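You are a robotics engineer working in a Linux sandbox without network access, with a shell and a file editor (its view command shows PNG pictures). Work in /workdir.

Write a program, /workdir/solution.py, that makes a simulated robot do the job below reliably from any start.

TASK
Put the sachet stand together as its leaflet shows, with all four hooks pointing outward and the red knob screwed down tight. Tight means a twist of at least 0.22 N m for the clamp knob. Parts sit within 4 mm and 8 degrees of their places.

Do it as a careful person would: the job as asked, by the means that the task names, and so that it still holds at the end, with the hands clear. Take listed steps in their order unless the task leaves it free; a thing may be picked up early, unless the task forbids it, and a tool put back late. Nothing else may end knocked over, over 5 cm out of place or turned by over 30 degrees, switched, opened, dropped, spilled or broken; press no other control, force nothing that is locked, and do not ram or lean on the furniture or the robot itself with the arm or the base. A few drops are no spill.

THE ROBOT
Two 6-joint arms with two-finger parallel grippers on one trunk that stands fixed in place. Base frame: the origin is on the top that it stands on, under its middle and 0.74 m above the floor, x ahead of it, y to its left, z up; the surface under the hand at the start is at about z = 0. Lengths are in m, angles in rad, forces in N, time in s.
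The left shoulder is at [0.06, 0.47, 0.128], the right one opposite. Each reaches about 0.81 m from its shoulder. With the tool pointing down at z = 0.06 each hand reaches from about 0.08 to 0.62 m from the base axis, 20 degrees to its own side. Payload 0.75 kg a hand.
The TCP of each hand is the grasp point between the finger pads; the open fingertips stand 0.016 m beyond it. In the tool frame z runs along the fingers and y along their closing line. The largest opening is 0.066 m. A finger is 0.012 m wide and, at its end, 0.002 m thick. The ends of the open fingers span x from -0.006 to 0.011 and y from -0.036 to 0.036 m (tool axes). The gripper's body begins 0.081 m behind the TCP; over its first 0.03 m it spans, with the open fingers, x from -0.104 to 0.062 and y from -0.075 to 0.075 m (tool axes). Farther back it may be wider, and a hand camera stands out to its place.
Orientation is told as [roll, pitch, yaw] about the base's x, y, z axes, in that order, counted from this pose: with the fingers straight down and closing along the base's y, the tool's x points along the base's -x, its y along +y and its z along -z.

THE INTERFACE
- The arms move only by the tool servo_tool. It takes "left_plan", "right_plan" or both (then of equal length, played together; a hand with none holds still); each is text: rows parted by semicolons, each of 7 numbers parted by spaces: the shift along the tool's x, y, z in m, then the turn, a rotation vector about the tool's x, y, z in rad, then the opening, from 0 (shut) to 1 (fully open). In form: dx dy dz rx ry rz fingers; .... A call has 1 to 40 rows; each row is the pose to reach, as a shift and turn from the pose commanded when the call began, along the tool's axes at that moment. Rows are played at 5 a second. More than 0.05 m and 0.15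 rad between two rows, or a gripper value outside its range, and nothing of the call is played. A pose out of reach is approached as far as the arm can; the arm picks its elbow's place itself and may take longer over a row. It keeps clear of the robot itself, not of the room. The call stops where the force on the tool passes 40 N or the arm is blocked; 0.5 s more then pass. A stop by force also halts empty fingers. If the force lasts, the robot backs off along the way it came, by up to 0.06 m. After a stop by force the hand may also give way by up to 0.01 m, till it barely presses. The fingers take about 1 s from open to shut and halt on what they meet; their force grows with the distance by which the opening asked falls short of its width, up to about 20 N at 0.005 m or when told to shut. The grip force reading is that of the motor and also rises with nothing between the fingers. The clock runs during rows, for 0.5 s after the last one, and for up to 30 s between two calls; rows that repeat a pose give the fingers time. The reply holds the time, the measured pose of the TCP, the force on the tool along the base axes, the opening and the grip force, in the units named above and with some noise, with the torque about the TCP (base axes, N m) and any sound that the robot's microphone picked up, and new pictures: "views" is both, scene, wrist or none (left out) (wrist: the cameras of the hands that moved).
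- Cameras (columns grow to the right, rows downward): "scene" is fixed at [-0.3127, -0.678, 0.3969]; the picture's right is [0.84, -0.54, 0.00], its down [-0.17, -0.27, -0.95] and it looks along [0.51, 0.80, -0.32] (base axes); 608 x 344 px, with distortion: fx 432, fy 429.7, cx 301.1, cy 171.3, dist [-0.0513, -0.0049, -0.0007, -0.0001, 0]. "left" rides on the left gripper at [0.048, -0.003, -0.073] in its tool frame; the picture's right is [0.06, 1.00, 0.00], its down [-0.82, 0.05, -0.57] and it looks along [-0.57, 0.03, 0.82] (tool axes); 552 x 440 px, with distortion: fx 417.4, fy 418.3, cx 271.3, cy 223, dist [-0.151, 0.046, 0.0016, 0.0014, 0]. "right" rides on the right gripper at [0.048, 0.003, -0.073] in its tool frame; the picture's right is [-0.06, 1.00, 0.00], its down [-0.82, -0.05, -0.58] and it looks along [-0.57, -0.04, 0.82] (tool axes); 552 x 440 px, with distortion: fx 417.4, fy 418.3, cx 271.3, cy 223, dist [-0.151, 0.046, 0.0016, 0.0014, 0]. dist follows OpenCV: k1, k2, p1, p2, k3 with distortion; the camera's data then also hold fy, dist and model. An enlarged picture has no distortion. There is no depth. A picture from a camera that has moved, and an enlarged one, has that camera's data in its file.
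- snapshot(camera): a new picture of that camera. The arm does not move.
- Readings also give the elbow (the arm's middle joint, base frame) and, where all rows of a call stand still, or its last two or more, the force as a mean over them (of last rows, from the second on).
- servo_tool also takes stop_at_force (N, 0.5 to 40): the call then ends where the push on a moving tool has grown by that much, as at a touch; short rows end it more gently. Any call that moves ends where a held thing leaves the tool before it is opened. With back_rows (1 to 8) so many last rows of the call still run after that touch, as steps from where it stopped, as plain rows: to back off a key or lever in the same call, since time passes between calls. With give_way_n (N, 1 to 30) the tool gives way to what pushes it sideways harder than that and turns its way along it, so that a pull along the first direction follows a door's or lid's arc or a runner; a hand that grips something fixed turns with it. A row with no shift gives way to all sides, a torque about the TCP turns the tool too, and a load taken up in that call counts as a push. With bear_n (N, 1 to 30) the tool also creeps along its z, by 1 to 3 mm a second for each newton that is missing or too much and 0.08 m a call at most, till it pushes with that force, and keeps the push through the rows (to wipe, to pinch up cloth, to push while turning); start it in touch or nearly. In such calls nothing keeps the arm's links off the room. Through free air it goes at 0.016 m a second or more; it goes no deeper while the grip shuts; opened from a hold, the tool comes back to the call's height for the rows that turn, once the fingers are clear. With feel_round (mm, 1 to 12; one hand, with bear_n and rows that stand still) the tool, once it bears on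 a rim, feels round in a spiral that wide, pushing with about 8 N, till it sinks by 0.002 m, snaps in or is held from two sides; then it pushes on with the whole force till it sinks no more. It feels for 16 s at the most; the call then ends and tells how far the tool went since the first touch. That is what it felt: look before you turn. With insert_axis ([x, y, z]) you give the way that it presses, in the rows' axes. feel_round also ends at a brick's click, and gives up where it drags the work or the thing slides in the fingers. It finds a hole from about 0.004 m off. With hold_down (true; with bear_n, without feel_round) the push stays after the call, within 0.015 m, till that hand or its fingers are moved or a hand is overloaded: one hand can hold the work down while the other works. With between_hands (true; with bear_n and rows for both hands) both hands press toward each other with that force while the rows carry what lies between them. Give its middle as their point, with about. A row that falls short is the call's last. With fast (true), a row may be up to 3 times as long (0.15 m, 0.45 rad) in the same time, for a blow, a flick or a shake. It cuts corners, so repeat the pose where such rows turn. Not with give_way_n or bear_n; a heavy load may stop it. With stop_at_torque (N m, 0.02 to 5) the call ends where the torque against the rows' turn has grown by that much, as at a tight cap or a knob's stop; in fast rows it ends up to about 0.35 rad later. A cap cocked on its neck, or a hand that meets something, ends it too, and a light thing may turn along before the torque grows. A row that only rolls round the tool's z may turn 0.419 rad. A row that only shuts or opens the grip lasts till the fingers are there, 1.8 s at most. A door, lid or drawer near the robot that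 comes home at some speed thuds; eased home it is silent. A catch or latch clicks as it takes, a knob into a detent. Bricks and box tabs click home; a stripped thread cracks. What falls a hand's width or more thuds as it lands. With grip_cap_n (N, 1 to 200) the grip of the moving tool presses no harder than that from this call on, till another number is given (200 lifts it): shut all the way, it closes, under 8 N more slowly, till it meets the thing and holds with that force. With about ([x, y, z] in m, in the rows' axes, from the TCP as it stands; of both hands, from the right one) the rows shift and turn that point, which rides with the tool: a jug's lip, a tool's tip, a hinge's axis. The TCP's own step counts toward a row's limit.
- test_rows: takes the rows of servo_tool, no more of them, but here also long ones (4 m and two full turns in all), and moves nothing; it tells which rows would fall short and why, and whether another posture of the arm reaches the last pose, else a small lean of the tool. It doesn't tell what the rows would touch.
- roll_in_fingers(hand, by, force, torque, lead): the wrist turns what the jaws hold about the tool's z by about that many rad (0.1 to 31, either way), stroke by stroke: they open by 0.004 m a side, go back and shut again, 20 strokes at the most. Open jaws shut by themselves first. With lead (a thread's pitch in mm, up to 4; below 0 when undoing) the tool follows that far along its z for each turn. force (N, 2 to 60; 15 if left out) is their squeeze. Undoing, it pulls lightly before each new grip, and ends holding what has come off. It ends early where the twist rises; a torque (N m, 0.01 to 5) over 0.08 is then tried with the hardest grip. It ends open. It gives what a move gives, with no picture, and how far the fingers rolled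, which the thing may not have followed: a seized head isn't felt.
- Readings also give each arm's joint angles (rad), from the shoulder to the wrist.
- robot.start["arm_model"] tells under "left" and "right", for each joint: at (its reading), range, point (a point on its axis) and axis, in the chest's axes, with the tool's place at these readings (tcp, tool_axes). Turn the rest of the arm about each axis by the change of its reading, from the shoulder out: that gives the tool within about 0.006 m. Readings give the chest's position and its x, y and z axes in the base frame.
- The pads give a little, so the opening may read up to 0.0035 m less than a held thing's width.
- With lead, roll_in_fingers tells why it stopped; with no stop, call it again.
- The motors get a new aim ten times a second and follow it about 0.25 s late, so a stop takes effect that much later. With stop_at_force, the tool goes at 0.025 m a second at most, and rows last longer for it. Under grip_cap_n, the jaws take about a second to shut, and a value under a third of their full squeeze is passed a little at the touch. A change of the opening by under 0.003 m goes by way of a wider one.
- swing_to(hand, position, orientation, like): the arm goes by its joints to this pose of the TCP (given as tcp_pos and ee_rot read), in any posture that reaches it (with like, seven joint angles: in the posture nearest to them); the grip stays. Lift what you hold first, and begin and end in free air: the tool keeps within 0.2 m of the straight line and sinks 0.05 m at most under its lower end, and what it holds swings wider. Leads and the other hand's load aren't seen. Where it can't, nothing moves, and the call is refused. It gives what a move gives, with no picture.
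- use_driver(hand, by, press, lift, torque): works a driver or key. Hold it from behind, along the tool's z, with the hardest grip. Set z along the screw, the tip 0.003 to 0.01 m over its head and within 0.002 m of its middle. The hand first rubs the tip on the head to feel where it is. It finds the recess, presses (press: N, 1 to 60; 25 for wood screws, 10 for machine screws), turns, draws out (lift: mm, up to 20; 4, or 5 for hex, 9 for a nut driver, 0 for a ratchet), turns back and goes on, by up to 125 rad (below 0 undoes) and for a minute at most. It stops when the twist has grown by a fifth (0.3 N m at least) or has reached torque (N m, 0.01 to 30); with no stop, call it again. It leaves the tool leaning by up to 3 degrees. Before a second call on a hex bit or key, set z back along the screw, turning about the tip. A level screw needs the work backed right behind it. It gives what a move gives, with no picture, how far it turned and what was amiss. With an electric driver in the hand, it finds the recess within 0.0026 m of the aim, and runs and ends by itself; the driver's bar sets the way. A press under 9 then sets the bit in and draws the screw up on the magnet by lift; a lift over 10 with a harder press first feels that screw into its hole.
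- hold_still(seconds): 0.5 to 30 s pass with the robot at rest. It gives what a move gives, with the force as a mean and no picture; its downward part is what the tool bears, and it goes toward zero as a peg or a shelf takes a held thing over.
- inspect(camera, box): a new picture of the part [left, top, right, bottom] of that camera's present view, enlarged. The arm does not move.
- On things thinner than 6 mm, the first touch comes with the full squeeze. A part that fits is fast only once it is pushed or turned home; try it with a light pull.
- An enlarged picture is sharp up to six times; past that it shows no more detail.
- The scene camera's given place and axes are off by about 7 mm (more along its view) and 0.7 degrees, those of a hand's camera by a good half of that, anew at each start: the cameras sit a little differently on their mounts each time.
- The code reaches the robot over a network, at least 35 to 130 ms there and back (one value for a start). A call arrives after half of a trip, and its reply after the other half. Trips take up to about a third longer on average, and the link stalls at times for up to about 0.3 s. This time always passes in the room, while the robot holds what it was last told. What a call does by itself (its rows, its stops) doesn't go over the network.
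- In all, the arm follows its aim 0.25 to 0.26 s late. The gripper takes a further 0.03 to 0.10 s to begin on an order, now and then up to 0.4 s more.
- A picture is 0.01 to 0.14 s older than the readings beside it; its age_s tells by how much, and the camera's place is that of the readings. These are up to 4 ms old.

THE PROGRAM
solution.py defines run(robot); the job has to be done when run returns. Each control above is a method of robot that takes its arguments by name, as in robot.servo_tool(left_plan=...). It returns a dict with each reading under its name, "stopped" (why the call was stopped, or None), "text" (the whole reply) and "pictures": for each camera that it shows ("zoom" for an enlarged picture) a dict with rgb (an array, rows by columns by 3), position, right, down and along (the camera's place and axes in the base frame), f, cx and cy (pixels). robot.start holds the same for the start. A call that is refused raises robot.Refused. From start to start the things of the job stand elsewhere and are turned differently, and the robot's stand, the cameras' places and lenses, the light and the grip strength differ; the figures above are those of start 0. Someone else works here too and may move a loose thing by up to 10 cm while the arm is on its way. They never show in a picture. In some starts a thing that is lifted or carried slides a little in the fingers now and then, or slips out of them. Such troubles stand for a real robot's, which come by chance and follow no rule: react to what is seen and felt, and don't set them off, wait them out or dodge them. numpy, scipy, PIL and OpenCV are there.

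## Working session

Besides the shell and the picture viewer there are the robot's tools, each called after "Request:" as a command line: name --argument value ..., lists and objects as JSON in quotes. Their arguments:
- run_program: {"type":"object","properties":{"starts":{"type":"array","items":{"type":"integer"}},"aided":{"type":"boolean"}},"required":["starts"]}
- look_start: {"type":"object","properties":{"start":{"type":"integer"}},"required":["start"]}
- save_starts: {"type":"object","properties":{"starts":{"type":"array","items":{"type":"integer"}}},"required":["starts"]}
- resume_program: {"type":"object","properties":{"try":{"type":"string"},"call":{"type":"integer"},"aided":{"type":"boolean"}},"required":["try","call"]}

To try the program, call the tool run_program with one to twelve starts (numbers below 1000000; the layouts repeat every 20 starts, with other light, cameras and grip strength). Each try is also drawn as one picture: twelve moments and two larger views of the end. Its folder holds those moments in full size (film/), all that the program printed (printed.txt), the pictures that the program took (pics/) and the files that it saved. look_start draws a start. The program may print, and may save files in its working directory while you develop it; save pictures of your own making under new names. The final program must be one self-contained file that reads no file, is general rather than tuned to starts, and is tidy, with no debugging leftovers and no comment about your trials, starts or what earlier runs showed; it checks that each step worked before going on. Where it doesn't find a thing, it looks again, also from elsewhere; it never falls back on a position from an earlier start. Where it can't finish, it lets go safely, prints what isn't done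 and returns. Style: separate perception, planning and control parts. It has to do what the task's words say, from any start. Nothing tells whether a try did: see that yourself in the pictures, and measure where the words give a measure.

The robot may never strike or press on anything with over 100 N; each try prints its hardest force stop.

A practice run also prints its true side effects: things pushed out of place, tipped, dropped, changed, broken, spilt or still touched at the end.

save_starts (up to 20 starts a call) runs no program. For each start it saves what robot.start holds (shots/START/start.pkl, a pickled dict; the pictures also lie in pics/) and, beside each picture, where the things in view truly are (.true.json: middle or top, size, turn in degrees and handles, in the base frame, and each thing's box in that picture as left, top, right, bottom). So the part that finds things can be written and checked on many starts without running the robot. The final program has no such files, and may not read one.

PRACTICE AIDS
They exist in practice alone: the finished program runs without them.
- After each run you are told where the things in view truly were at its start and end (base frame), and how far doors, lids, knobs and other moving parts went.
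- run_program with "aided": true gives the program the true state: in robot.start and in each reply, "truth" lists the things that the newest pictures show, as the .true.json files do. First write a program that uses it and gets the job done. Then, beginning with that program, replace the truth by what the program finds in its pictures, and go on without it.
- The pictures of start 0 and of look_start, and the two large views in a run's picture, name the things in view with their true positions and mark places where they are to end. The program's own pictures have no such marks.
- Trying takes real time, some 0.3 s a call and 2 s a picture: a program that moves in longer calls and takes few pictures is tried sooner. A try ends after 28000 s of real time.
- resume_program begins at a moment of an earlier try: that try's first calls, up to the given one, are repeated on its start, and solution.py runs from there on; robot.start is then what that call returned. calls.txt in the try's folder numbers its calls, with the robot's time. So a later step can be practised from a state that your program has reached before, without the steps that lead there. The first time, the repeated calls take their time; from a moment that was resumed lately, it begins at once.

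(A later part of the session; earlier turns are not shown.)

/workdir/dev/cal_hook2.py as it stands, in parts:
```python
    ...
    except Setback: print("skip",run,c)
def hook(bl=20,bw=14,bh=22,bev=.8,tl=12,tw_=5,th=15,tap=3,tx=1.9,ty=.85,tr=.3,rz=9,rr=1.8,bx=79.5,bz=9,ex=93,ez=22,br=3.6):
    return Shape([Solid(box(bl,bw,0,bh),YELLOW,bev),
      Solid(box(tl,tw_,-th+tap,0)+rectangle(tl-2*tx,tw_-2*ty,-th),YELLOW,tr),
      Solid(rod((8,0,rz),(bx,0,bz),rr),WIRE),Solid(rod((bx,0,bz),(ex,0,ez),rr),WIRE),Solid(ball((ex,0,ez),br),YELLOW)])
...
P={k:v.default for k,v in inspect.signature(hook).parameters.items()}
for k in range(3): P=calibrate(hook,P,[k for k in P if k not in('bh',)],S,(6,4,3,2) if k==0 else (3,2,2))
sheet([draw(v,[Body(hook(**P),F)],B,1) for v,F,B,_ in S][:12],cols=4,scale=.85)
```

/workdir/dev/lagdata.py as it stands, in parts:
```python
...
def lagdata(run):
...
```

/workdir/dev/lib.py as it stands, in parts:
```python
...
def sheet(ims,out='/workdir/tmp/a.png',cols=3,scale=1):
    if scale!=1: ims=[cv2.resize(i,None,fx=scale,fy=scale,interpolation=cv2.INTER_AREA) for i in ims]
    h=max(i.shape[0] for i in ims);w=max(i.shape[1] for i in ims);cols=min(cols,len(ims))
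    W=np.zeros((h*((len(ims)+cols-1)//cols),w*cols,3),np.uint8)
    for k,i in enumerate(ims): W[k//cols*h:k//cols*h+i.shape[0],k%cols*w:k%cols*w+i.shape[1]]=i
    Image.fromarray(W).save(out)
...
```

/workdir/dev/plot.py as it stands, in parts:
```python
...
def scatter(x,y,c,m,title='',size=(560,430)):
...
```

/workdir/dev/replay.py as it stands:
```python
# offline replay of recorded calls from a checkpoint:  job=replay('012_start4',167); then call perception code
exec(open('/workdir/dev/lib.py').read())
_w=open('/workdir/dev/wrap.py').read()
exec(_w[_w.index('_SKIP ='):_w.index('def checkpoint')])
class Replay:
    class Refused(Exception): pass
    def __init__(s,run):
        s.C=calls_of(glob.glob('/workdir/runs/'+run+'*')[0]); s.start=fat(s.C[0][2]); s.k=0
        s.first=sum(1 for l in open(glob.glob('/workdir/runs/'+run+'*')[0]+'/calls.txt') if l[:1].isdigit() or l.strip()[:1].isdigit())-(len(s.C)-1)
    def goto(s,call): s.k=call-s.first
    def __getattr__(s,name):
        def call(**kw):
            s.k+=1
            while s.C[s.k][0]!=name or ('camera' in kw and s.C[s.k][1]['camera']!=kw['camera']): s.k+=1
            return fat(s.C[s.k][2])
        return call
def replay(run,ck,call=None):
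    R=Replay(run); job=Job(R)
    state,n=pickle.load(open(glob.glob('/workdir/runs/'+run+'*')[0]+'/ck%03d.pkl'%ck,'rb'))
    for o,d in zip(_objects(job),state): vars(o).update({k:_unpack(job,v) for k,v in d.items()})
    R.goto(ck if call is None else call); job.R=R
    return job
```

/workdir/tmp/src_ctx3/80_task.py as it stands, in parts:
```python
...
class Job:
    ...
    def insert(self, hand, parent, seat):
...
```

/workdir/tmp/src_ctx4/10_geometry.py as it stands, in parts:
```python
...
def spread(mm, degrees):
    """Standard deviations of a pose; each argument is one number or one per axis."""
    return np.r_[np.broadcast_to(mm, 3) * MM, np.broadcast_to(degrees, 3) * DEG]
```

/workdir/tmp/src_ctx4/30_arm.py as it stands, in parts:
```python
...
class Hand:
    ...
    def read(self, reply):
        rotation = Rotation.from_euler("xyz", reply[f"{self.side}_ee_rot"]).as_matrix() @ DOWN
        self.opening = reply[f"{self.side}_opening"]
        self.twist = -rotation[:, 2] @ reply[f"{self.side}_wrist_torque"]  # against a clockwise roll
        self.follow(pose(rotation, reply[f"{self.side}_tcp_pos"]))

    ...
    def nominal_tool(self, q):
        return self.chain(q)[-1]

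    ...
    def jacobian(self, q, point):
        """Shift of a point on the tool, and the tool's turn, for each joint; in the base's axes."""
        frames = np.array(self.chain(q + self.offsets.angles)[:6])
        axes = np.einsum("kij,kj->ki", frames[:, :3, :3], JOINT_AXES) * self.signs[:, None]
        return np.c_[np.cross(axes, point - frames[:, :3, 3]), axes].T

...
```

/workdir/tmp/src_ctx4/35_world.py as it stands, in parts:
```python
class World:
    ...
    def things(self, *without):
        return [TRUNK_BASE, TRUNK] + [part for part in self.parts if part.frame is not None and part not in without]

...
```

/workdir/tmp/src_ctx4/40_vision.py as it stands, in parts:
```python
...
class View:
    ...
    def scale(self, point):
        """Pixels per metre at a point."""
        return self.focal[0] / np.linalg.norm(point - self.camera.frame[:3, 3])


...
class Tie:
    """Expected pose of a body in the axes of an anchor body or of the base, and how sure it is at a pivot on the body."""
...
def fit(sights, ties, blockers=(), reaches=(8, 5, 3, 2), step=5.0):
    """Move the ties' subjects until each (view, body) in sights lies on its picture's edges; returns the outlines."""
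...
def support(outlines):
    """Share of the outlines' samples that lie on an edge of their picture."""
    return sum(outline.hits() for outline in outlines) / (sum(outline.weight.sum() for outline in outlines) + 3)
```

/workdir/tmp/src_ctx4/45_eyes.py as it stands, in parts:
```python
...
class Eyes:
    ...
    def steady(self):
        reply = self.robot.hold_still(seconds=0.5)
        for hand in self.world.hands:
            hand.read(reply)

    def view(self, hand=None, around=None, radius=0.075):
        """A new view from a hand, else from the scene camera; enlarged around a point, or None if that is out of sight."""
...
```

View /workdir/tmp/a.png

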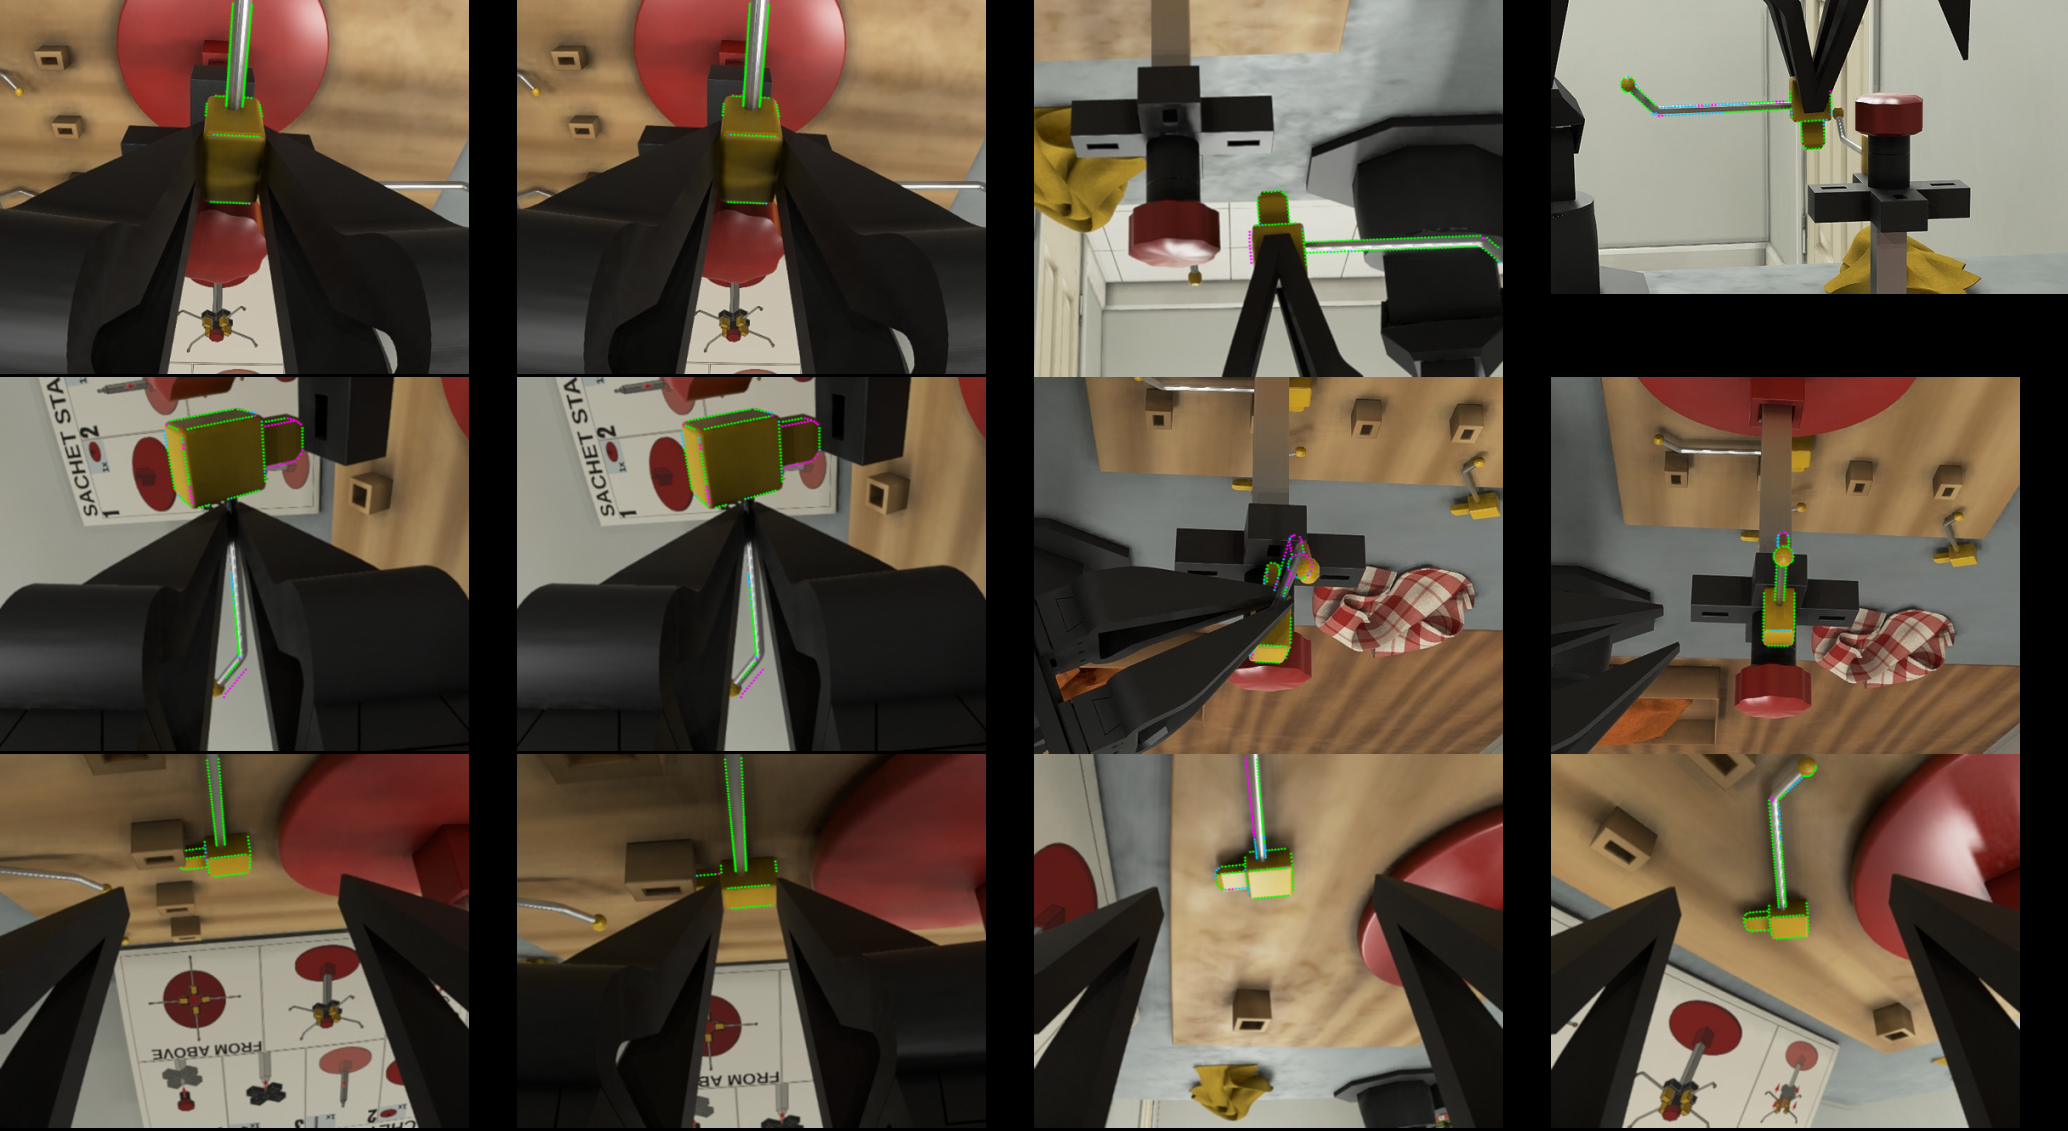

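```bash
cd /workdir && python3 - <<'E'
s=open('dev/cal_hook2.py').read()
s=s.replace("bev=.8,tl=12","bev=1.5,tl=12").replace("rz=9,rr=1.8,bx=79.5,bz=9,ex=93,ez=22,br=3.6):","rz=8,rr=2,bx=78.5,ex=91.5,ez=22,br=3.7,sl=0):\n    bz=rz+sl")
s=s.replace("def hook(","""for run in('016_start2','016_start3','016_start4'):
    job=replay(run,41,0); w=job.world; B=w.things()
    for c in range(20,42):
        n,kw,r=job.R.C[c]
        if n=='snapshot' and kw['camera']=='right':
            job.R.goto(c-2); job.eyes.steady(); v=job.eyes.view(w.hands[1])
            for h in w.hooks:
                if h.frame is None or v.scale(h.centre)<1350: continue
                o=fit([(v,h)],[Tie(h,spread(1,1))],B)
                if o[0].weight.sum()>25 and support(o)>.7: S.append((v,h.frame.copy(),[x for x in B if x is not h],'survey'))
S=S[1:4]+S[5:]
def hook(""").replace("not in('bh',)","not in('bh','sl','tr')").replace("for v,F,B,_ in S][:12],cols=4,scale=.85","for v,F,B,_ in S][1:7],cols=3,scale=.9")
open('dev/cal_hook2.py','w').write(s)
E
python3 dev/cal_hook2.py
```

```text
skip 016_start3 300
skip 016_start3 335
skip 016_start3 417
{'bl': '20.18+-0.09', 'bw': '13.83+-0.13', 'bev': '2.00+-0.18', 'tl': '11.53+-0.13', 'tw_': '4.95+-0.18', 'th': '15.28+-0.20', 'tap': '2.75+-0.40', 'tx': '2.02+-0.39', 'ty': '0.89+-0.37', 'rz': '8.06+-0.08', 'rr': '2.01+-0.02', 'bx': '78.97+-0.37', 'ex': '92.18+-0.34', 'ez': '22.82+-0.24', 'br': '3.82+-0.07'} rms 0.27 [0.86 0.79 0.87 0.73 0.53 0.65 0.92 0.89 0.87 0.95 0.89 0.93 0.83 0.85]
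{'bl': '20.18+-0.09', 'bw': '13.76+-0.13', 'bev': '2.09+-0.18', 'tl': '11.50+-0.13', 'tw_': '4.93+-0.17', 'th': '15.39+-0.21', 'tap': '2.83+-0.38', 'tx': '2.03+-0.39', 'ty': '1.09+-0.38', 'rz': '8.03+-0.08', 'rr': '2.01+-0.02', 'bx': '78.86+-0.36', 'ex': '92.05+-0.33', 'ez': '22.79+-0.24', 'br': '3.79+-0.06'} rms 0.26 [0.86 0.79 0.89 0.7  0.54 0.63 0.92 0.89 0.74 0.95 0.89 0.93 0.84 0.87]
{'bl': '20.17+-0.09', 'bw': '13.74+-0.13', 'bev': '2.11+-0.18', 'tl': '11.51+-0.13', 'tw_': '4.91+-0.17', 'th': '15.41+-0.23', 'tap': '2.87+-0.41', 'tx': '1.98+-0.40', 'ty': '1.12+-0.40', 'rz': '8.00+-0.08', 'rr': '2.01+-0.02', 'bx': '78.80+-0.36', 'ex': '91.98+-0.33', 'ez': '22.67+-0.23', 'br': '3.81+-0.06'} rms 0.26 [0.85 0.78 0.86 0.72 0.57 0.62 0.92 0.89 0.75 0.95 0.9  0.93 0.83 0.87]
```

```bash
cd /workdir && cat > tmp/drift.py <<'E'
exec(open('/workdir/dev/lagdata.py').read().split("if __name__")[0])
sys.path.insert(0,'/workdir/dev'); from plot import scatter
LG=np.array([[3, 2.6, 10.5, 2.5, 4, 3], [-3, -8.5, -2.6, -1, -3.4, -4]]) * 1e-3; SG=np.array([[0, 83, 10, 43, 14, 0], [0, 26, 5, 58, 18, 0]]) * 1e-3
ims=[]
for r in sorted(glob.glob('/workdir/runs/016*')):
    P=[]
    for d in lagdata(r):
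        if d.get('hold'): continue
        h=d['hand']; A=d['aims']; last=A[-1]-A[max(0,len(A)-4)]; dq=d['q']-d['q0']
        m=(LG-SG*h.jacobian(d['q'],h.nominal_tool(d['q'])[:3,3])[2])[(dq>0).astype(int),range(6)]
        for j in (0,1,5):
            if abs(dq[j])>.006 and dq[j]*last[j]>0: P.append((d['k'],np.clip((d['q']-A[-1]-m)[j]*1e3,-25,25),(0,1,0,0,0,2)[j],d['side']=='right'))
    ims.append(scatter(*zip(*P),r[-10:],(800,330)))
sheet(ims,cols=2)
E
python3 tmp/drift.py
```

```text
(no output)
```

View /workdir/tmp/a.png

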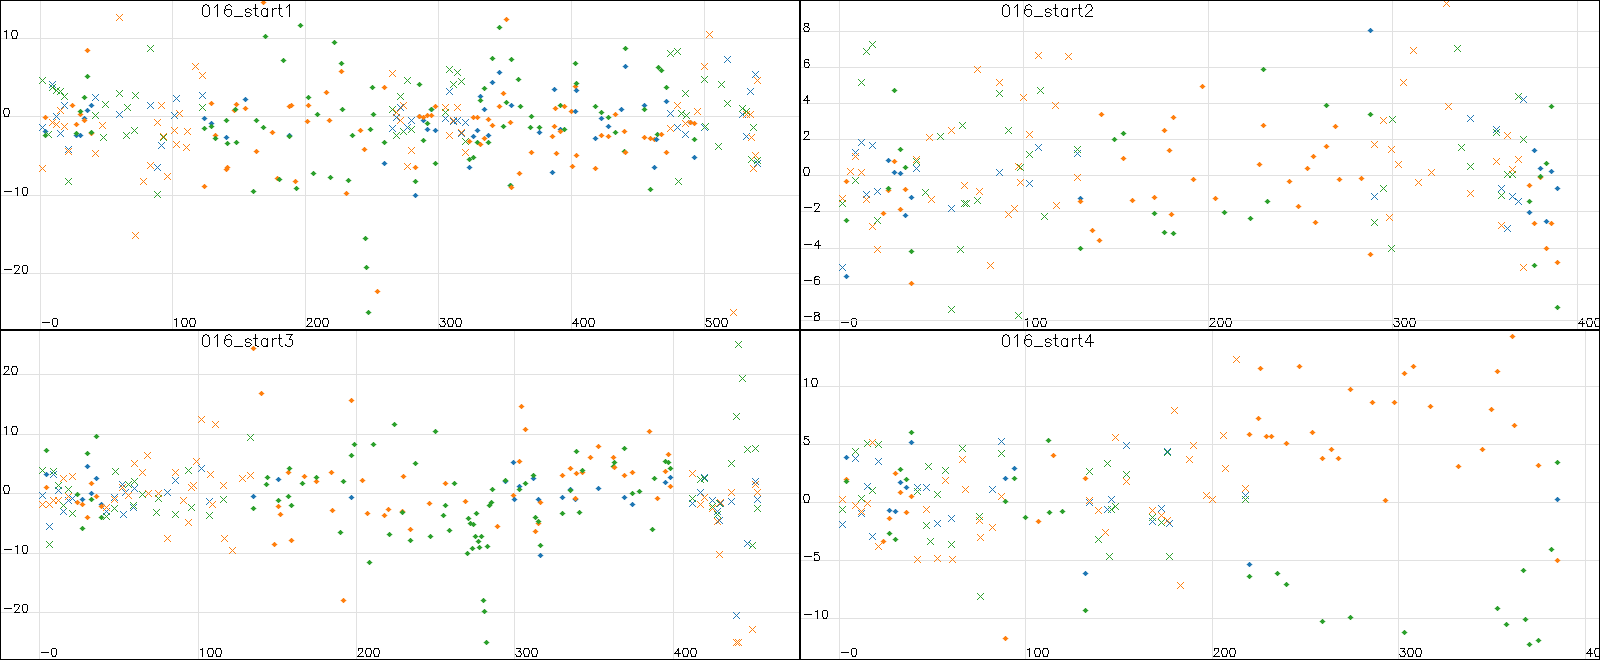

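```bash
cd /workdir && wc -l src/*.py dev/*.py
```

```text
    20 src/00_head.py
    91 src/10_geometry.py
   116 src/20_shapes.py
    85 src/25_parts.py
   148 src/30_arm.py
    41 src/35_world.py
   297 src/40_vision.py
   348 src/45_eyes.py
   343 src/50_planning.py
   134 src/70_control.py
   415 src/80_task.py
    78 dev/base.py
    11 dev/build.py
    62 dev/cal.py
    54 dev/cal_finger.py
    42 dev/cal_finger2.py
    22 dev/cal_foot.py
    25 dev/cal_hook.py
    65 dev/cal_hook2.py
    16 dev/cal_hub.py
    31 dev/cal_knob.py
    26 dev/cal_leaf.py
    24 dev/cal_rest.py
    19 dev/errfit.py
    27 dev/kin0.py
    22 dev/lagdata.py
    22 dev/lagfit.py
    36 dev/lib.py
    40 dev/mock.py
    13 dev/mont.py
    13 dev/plot.py
    22 dev/replay.py
    15 dev/stack.py
    43 dev/t_survey.py
    29 dev/tri.py
    13 dev/truth.py
    85 dev/wrap.py
  2893 total
```

```bash
cd /workdir && cat src/00_head.py src/10_geometry.py src/20_shapes.py src/25_parts.py
```

```text
"""Assemble the sachet stand: foot, post, hub, clamp knob and four hooks."""

import copy
import functools
import itertools

import cv2
import numpy as np
from scipy.optimize import linprog
from scipy.spatial import ConvexHull
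from scipy.spatial.transform import Rotation


class Setback(Exception):
    """A step did not work out, but may be tried again."""


class Impasse(Exception):
    """The job cannot go on."""

# ======================================================================================
# Geometry
# ======================================================================================

MM = 1e-3
DEG = np.pi / 180
X, Y, Z = np.eye(3)
IDENTITY = np.eye(4)
DOWN = np.diag([-1.0, 1.0, -1.0])  # tool axes with the fingers straight down


def pose(rotation=np.eye(3), position=(0, 0, 0)):
    frame = IDENTITY.copy()
    frame[:3, :3], frame[:3, 3] = rotation, position
    return frame


def shift(*position):
    return pose(position=np.ravel(position))


def turn(axis, angle):
    """Pure rotation about an axis through the origin."""
    return pose(cv2.Rodrigues(np.asarray(axis, float) * angle)[0])


def rotations(vectors):
    """Rotation matrices for a stack of rotation vectors."""
    return Rotation.from_rotvec(vectors.reshape(-1, 3)).as_matrix().reshape(*vectors.shape, 3)


def inv(frame):
    return pose(frame[:3, :3].T, -frame[:3, :3].T @ frame[:3, 3])


def apply(frame, points):
    return np.asarray(points) @ frame[:3, :3].T + frame[:3, 3]


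def twist_of(frame):
    """Shift and rotation vector of a frame, as six numbers."""
    return np.r_[frame[:3, 3], Rotation.from_matrix(frame[:3, :3]).as_rotvec()]


def frame_of(twist):
    return pose(cv2.Rodrigues(np.asarray(twist[3:], float))[0], twist[:3])


def blend(start, end, share):
    return start @ frame_of(twist_of(inv(start) @ end) * share)


def unit(vector):
    return vector / np.maximum(np.linalg.norm(vector, axis=-1, keepdims=True), 1e-12)


def cross_matrix(v):
    return np.array([[0, -v[2], v[1]], [v[2], 0, -v[0]], [-v[1], v[0], 0]])


def adjoint(frame):
    rotation = frame[:3, :3]
    return np.block([[rotation, cross_matrix(frame[:3, 3]) @ rotation], [np.zeros((3, 3)), rotation]])


def angle_between(a, b):
    return np.arccos(np.clip((unit(a) * unit(b)).sum(-1), -1, 1))


def aligning(a, b):
    """Smallest rotation that takes direction a to direction b."""
    return turn(unit(np.cross(a, b)), angle_between(a, b))


def heading(vector):
    return np.arctan2(vector[1], vector[0])


def wrap(angle, period=2 * np.pi):
    return (angle + period / 2) % period - period / 2


def distance(a, b):
    return np.linalg.norm(a[:3, 3] - b[:3, 3])


def spread(mm, degrees):
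    """Standard deviations of a pose; each argument is one number or one per axis."""
    return np.r_[np.broadcast_to(mm, 3) * MM, np.broadcast_to(degrees, 3) * DEG]


# ======================================================================================
# Shapes: unions of convex solids, measured in mm
# ======================================================================================

PLAIN, YELLOW, RED, WOOD, WIRE = range(5)  # paints, which tell how an outline is recognised


class Solid:
    """Convex hull of some points, with its face planes and its edges, which may be rounded off."""

    def __init__(self, points, paint=PLAIN, rounding=0.0):
        self.points = np.asarray(points, float) * MM
        hull = ConvexHull(self.points.copy())
        self.planes = np.unique(hull.equations.round(7), axis=0)
        self.centre = self.points.mean(0)
        self.radius = np.linalg.norm(self.points - self.centre, axis=1).max()
        for point in self.points if rounding else ():
            normals = self.planes[np.abs(self.planes @ np.r_[point, 1]) < 1e-6, :3]
            point -= np.linalg.lstsq(normals, np.full(len(normals), rounding * MM), rcond=None)[0]
        self.edges = []  # end, end, normal, normal, is a crease, paint, rounding
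        probes = []
        for face, (corners, neighbours) in enumerate(zip(hull.simplices, hull.neighbors)):
            for k, other in enumerate(neighbours):
                n, m = hull.equations[face, :3], hull.equations[other, :3]
                if other > face and n @ m < 1 - 1e-6:
                    self.edges.append((*np.delete(corners, k), n, m, n @ m < 0.64, paint, rounding * MM))
                    ends = hull.points[np.delete(corners, k)]
                    probes.append(np.linspace(*ends, int(np.linalg.norm(ends[1] - ends[0]) / (4 * MM)) + 2))
        probes = np.vstack(probes)
        cell = max(2.5 * MM, self.radius / 12)
        self.probes = probes[np.unique(np.floor(probes / cell), axis=0, return_index=True)[1]]

    def gap(self, points):
        """Lower bound of the distance from points to the solid; negative inside."""
        return (points @ self.planes[:, :3].T + self.planes[:, 3]).max(-1)

    def hides(self, eye, points, margin):
        """Which points lie behind the solid, grown by margin, when seen from eye."""
        rays = points - eye
        lengths = np.linalg.norm(rays, axis=1)
        miss = np.linalg.norm(np.cross(rays, self.centre - eye), axis=1) / lengths
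        hidden = miss < self.radius + 3 * abs(margin)
        slope = rays[hidden] @ self.planes[:, :3].T
        slope[np.abs(slope) < 1e-12] = 1e-12
        crossing = (margin - self.planes[:, :3] @ eye - self.planes[:, 3]) / slope
        enter = np.where(slope < 0, crossing, 0).max(1)
        leave = np.where(slope > 0, crossing, np.inf).min(1)
        hidden[hidden] = (enter < leave) & (enter < 1 - 0.3 * MM / lengths[hidden])
        return hidden


class Rim:
    """Line that shows from one side, such as the mouth of a hole in a flat face."""

    def __init__(self, points, normal=Z, closed=True):
        self.points = np.asarray(points, float) * MM
        count = len(self.points)
        self.edges = [(k, (k + 1) % count, normal, normal, True, PLAIN, 0.0) for k in range(count - (not closed))]


class Shape:
    def __init__(self, solids, rims=()):
        self.solids = solids
        pieces = [*solids, *rims]
        self.points = np.vstack([piece.points for piece in pieces])
        self.centre = (self.points.min(0) + self.points.max(0)) / 2
        self.radius = np.linalg.norm(self.points - self.centre, axis=1).max()
        self.probes = np.vstack([self.points, *(solid.probes for solid in solids)])
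        first = np.cumsum([0] + [len(piece.points) for piece in pieces])
        rows = [(first[k] + e[0], first[k] + e[1], *e[2:], k) for k, piece in enumerate(pieces) for e in piece.edges]
        (self.tail, self.head, self.left, self.right,
         self.crease, self.paint, self.rounding, self.owner) = map(np.array, zip(*rows))


class Body:
    """A rigid thing with a pose and a margin of doubt around it; one without a shape is a camera."""

    def __init__(self, shape, frame, margin=0.0):
        self.shape, self.frame, self.margin = shape, frame, margin

    @property
    def centre(self):
        return apply(self.frame, self.shape.centre)

    def move(self, change):
        self.frame = self.frame @ frame_of(change)

    def moved(self, motion):
        """A copy that is carried by a motion in the base frame."""
        return Body(self.shape, motion @ self.frame, self.margin)


def rectangle(length, width, z, x=0.0, y=0.0):
    return [(x + i * length / 2, y + j * width / 2, z) for i, j in ((1, 1), (-1, 1), (-1, -1), (1, -1))]


def circle(radius, z, sides=24):
    angles = np.arange(sides) * 2 * np.pi / sides
    return [(radius * np.cos(a), radius * np.sin(a), z) for a in angles]


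def box(length, width, bottom, top, x=0.0, y=0.0):
    return rectangle(length, width, bottom, x, y) + rectangle(length, width, top, x, y)


def rod(start, end, radius):
    tilt = aligning(Z, np.subtract(end, start))
    ring = apply(tilt, circle(radius, 0, 12))
    return np.vstack([ring + start, ring + end])


def ball(centre, radius):
    rings = [circle(radius * np.cos(a), radius * np.sin(a), 12) for a in np.linspace(-75, 75, 6) * DEG]
    return np.vstack(rings) + centre



# ======================================================================================
# The kit and its surroundings
# ======================================================================================

BOARD_HEIGHT = 9 * MM
BOARD_HALF = np.array([150, 250]) * MM
FOOT_RADIUS = 85 * MM
FOOT_HEIGHT = 14 * MM
SOCKET_FLOOR = 16 * MM
SOCKET_TOP = 47.7 * MM
POST_SHOULDER = 134.5 * MM
POST_LENGTH = 165 * MM
HUB_HALF = 8 * MM
SLOT_RADIUS = 29 * MM
TAB_LENGTH = 15 * MM
THREAD_PITCH = 1.25 * MM
THREAD_LENGTH = 7.6 * MM  # how far the knob goes down from where its thread catches
POST_HOLDER = shift(85 * MM, 130 * MM, 0)
HOOK_HOLDERS = [(-105 + 65 * k, -139.7) for k in range(4)]
QUARTERS = [turn(Z, k * np.pi / 2) for k in range(4)]


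class Kind:
    """A sort of thing: how it can rest and how unsteadily, the turn after which it looks the same, its telltale paint."""

    def __init__(self, name, shape, stances, period, paint=PLAIN, balance=None, wobbles=(0,)):
        self.name, self.shape, self.stances, self.period, self.paint = name, shape, stances, period * DEG, paint
        self.wobbles = np.array(wobbles, float)
        self.balance = shape.centre if balance is None else np.multiply(balance, MM)


def stance(height, axis=X, degrees=0):
    return shift(0, 0, height * MM) @ turn(axis, degrees * DEG)


def lobed(z):
    angles = (np.arange(8)[:, None] * 45 + (-7, 0, 7)).ravel() * DEG
    return [(r * np.cos(a), r * np.sin(a), z) for a, r in zip(angles, itertools.cycle((17.6, 18.1, 17.6)))]


def hub_holes(z):
    holes = [rectangle(11.8, 11.8, z)] + [apply(quarter, rectangle(12.85, 5.8, z, 29)) for quarter in QUARTERS]
    return [Rim(hole, Z * np.sign(z)) for hole in holes]


BOARD = Kind("board", Shape(
    [Solid(box(299.5, 499.5, -9, 0), WOOD, 0.5), Solid(box(27, 27, 0.1, 25, 85, 130), PLAIN, 0.5),
     *(Solid(box(16, 23, 0.1, 16.3, *place), PLAIN, 0.4) for place in HOOK_HOLDERS)],
    [Rim(rectangle(6, 13, 16.3, *place)) for place in HOOK_HOLDERS]), [stance(9)], 360)
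LEAFLET = Kind("leaflet", Shape(
    [Solid(rectangle(1, 420, 4, -95.5) + rectangle(1, 420, 260, 52) + rectangle(1, 1, 0, 52))]), [stance(0)], 360)
FOOT = Kind("foot", Shape(
    [Solid(circle(85, 0, 96) + circle(85, 13.6, 96), RED, 4.5), Solid(box(28.3, 28.3, 15, 47.7), PLAIN, 0.5)],
    [Rim(rectangle(20.2, 20.2, 47.7))]), [stance(0)], 90)
POST = Kind("post", Shape(
    [Solid(box(16, 16, 0, 134.5), PLAIN, 0.4), Solid(box(11, 11, 134.5, 144.5) + rectangle(7.5, 7.5, 149)),
     Solid(circle(3.8, 149, 16) + circle(3.8, 163.5, 16) + circle(2.9, 165, 16))]),
    [stance(8, Y, 90) @ shift(0, 0, -80 * MM), stance(0)], 360, wobbles=(0, np.inf))
HUB = Kind("hub", Shape(
    [Solid(box(82, 24, -8, 8), PLAIN, 0.5), Solid(box(24, 82, -8, 8), PLAIN, 0.5)],
    hub_holes(8) + hub_holes(-8)), [stance(8)], 90)
KNOB = Kind("knob", Shape(
    [Solid(lobed(29.2) + lobed(45) + circle(9, 48, 12), RED), Solid(circle(10.8, 0) + circle(10.8, 29.2))]),
    [stance(0), stance(47.5, X, 180), stance(14, Y, 78) @ shift(0, 0, -16 * MM)], 360, RED, wobbles=(0, 0, 8))
HOOK = Kind("hook", Shape(
    [Solid(box(20, 14, 0, 22), YELLOW, 0.8), Solid(box(12, 5, -12, 0) + rectangle(8.2, 3.3, -15), YELLOW, 0.3),
     Solid(rod((8, 0, 9), (79.5, 0, 9), 1.4), WIRE), Solid(rod((79.5, 0, 9), (93, 0, 22), 1.4), WIRE),
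     Solid(ball((93, 0, 22), 3.6), YELLOW)]),
    [stance(7, X, 90), stance(7, X, -90), stance(16, Y, 13), stance(16.3), stance(22, X, 180)], 360, YELLOW, (9, 0, 8),
    (0, 0, 3, np.inf, 3))

TABLE = Body(Shape([Solid(box(2000, 2000, -200, 0))]), np.eye(4))
TRUNK_BASE = Body(Shape([Solid(circle(49, 0, 48) + circle(49, 51, 48))]), np.eye(4))
TRUNK = Body(Shape([Solid(circle(43, 51) + circle(30, 105)), Solid(rod((6, 0, 70), (-200, 0, 700), 17))]), np.eye(4), 4 * MM)


class Part(Body):
    """A thing of the job. Once built in, it has a parent and its proper pose in the parent's axes."""

    def __init__(self, kind):
        super().__init__(kind.shape, None)
        self.kind = kind
        self.parent = self.seat = None
        self.searches = 0  # how often it has been looked for since it was last in hand
```

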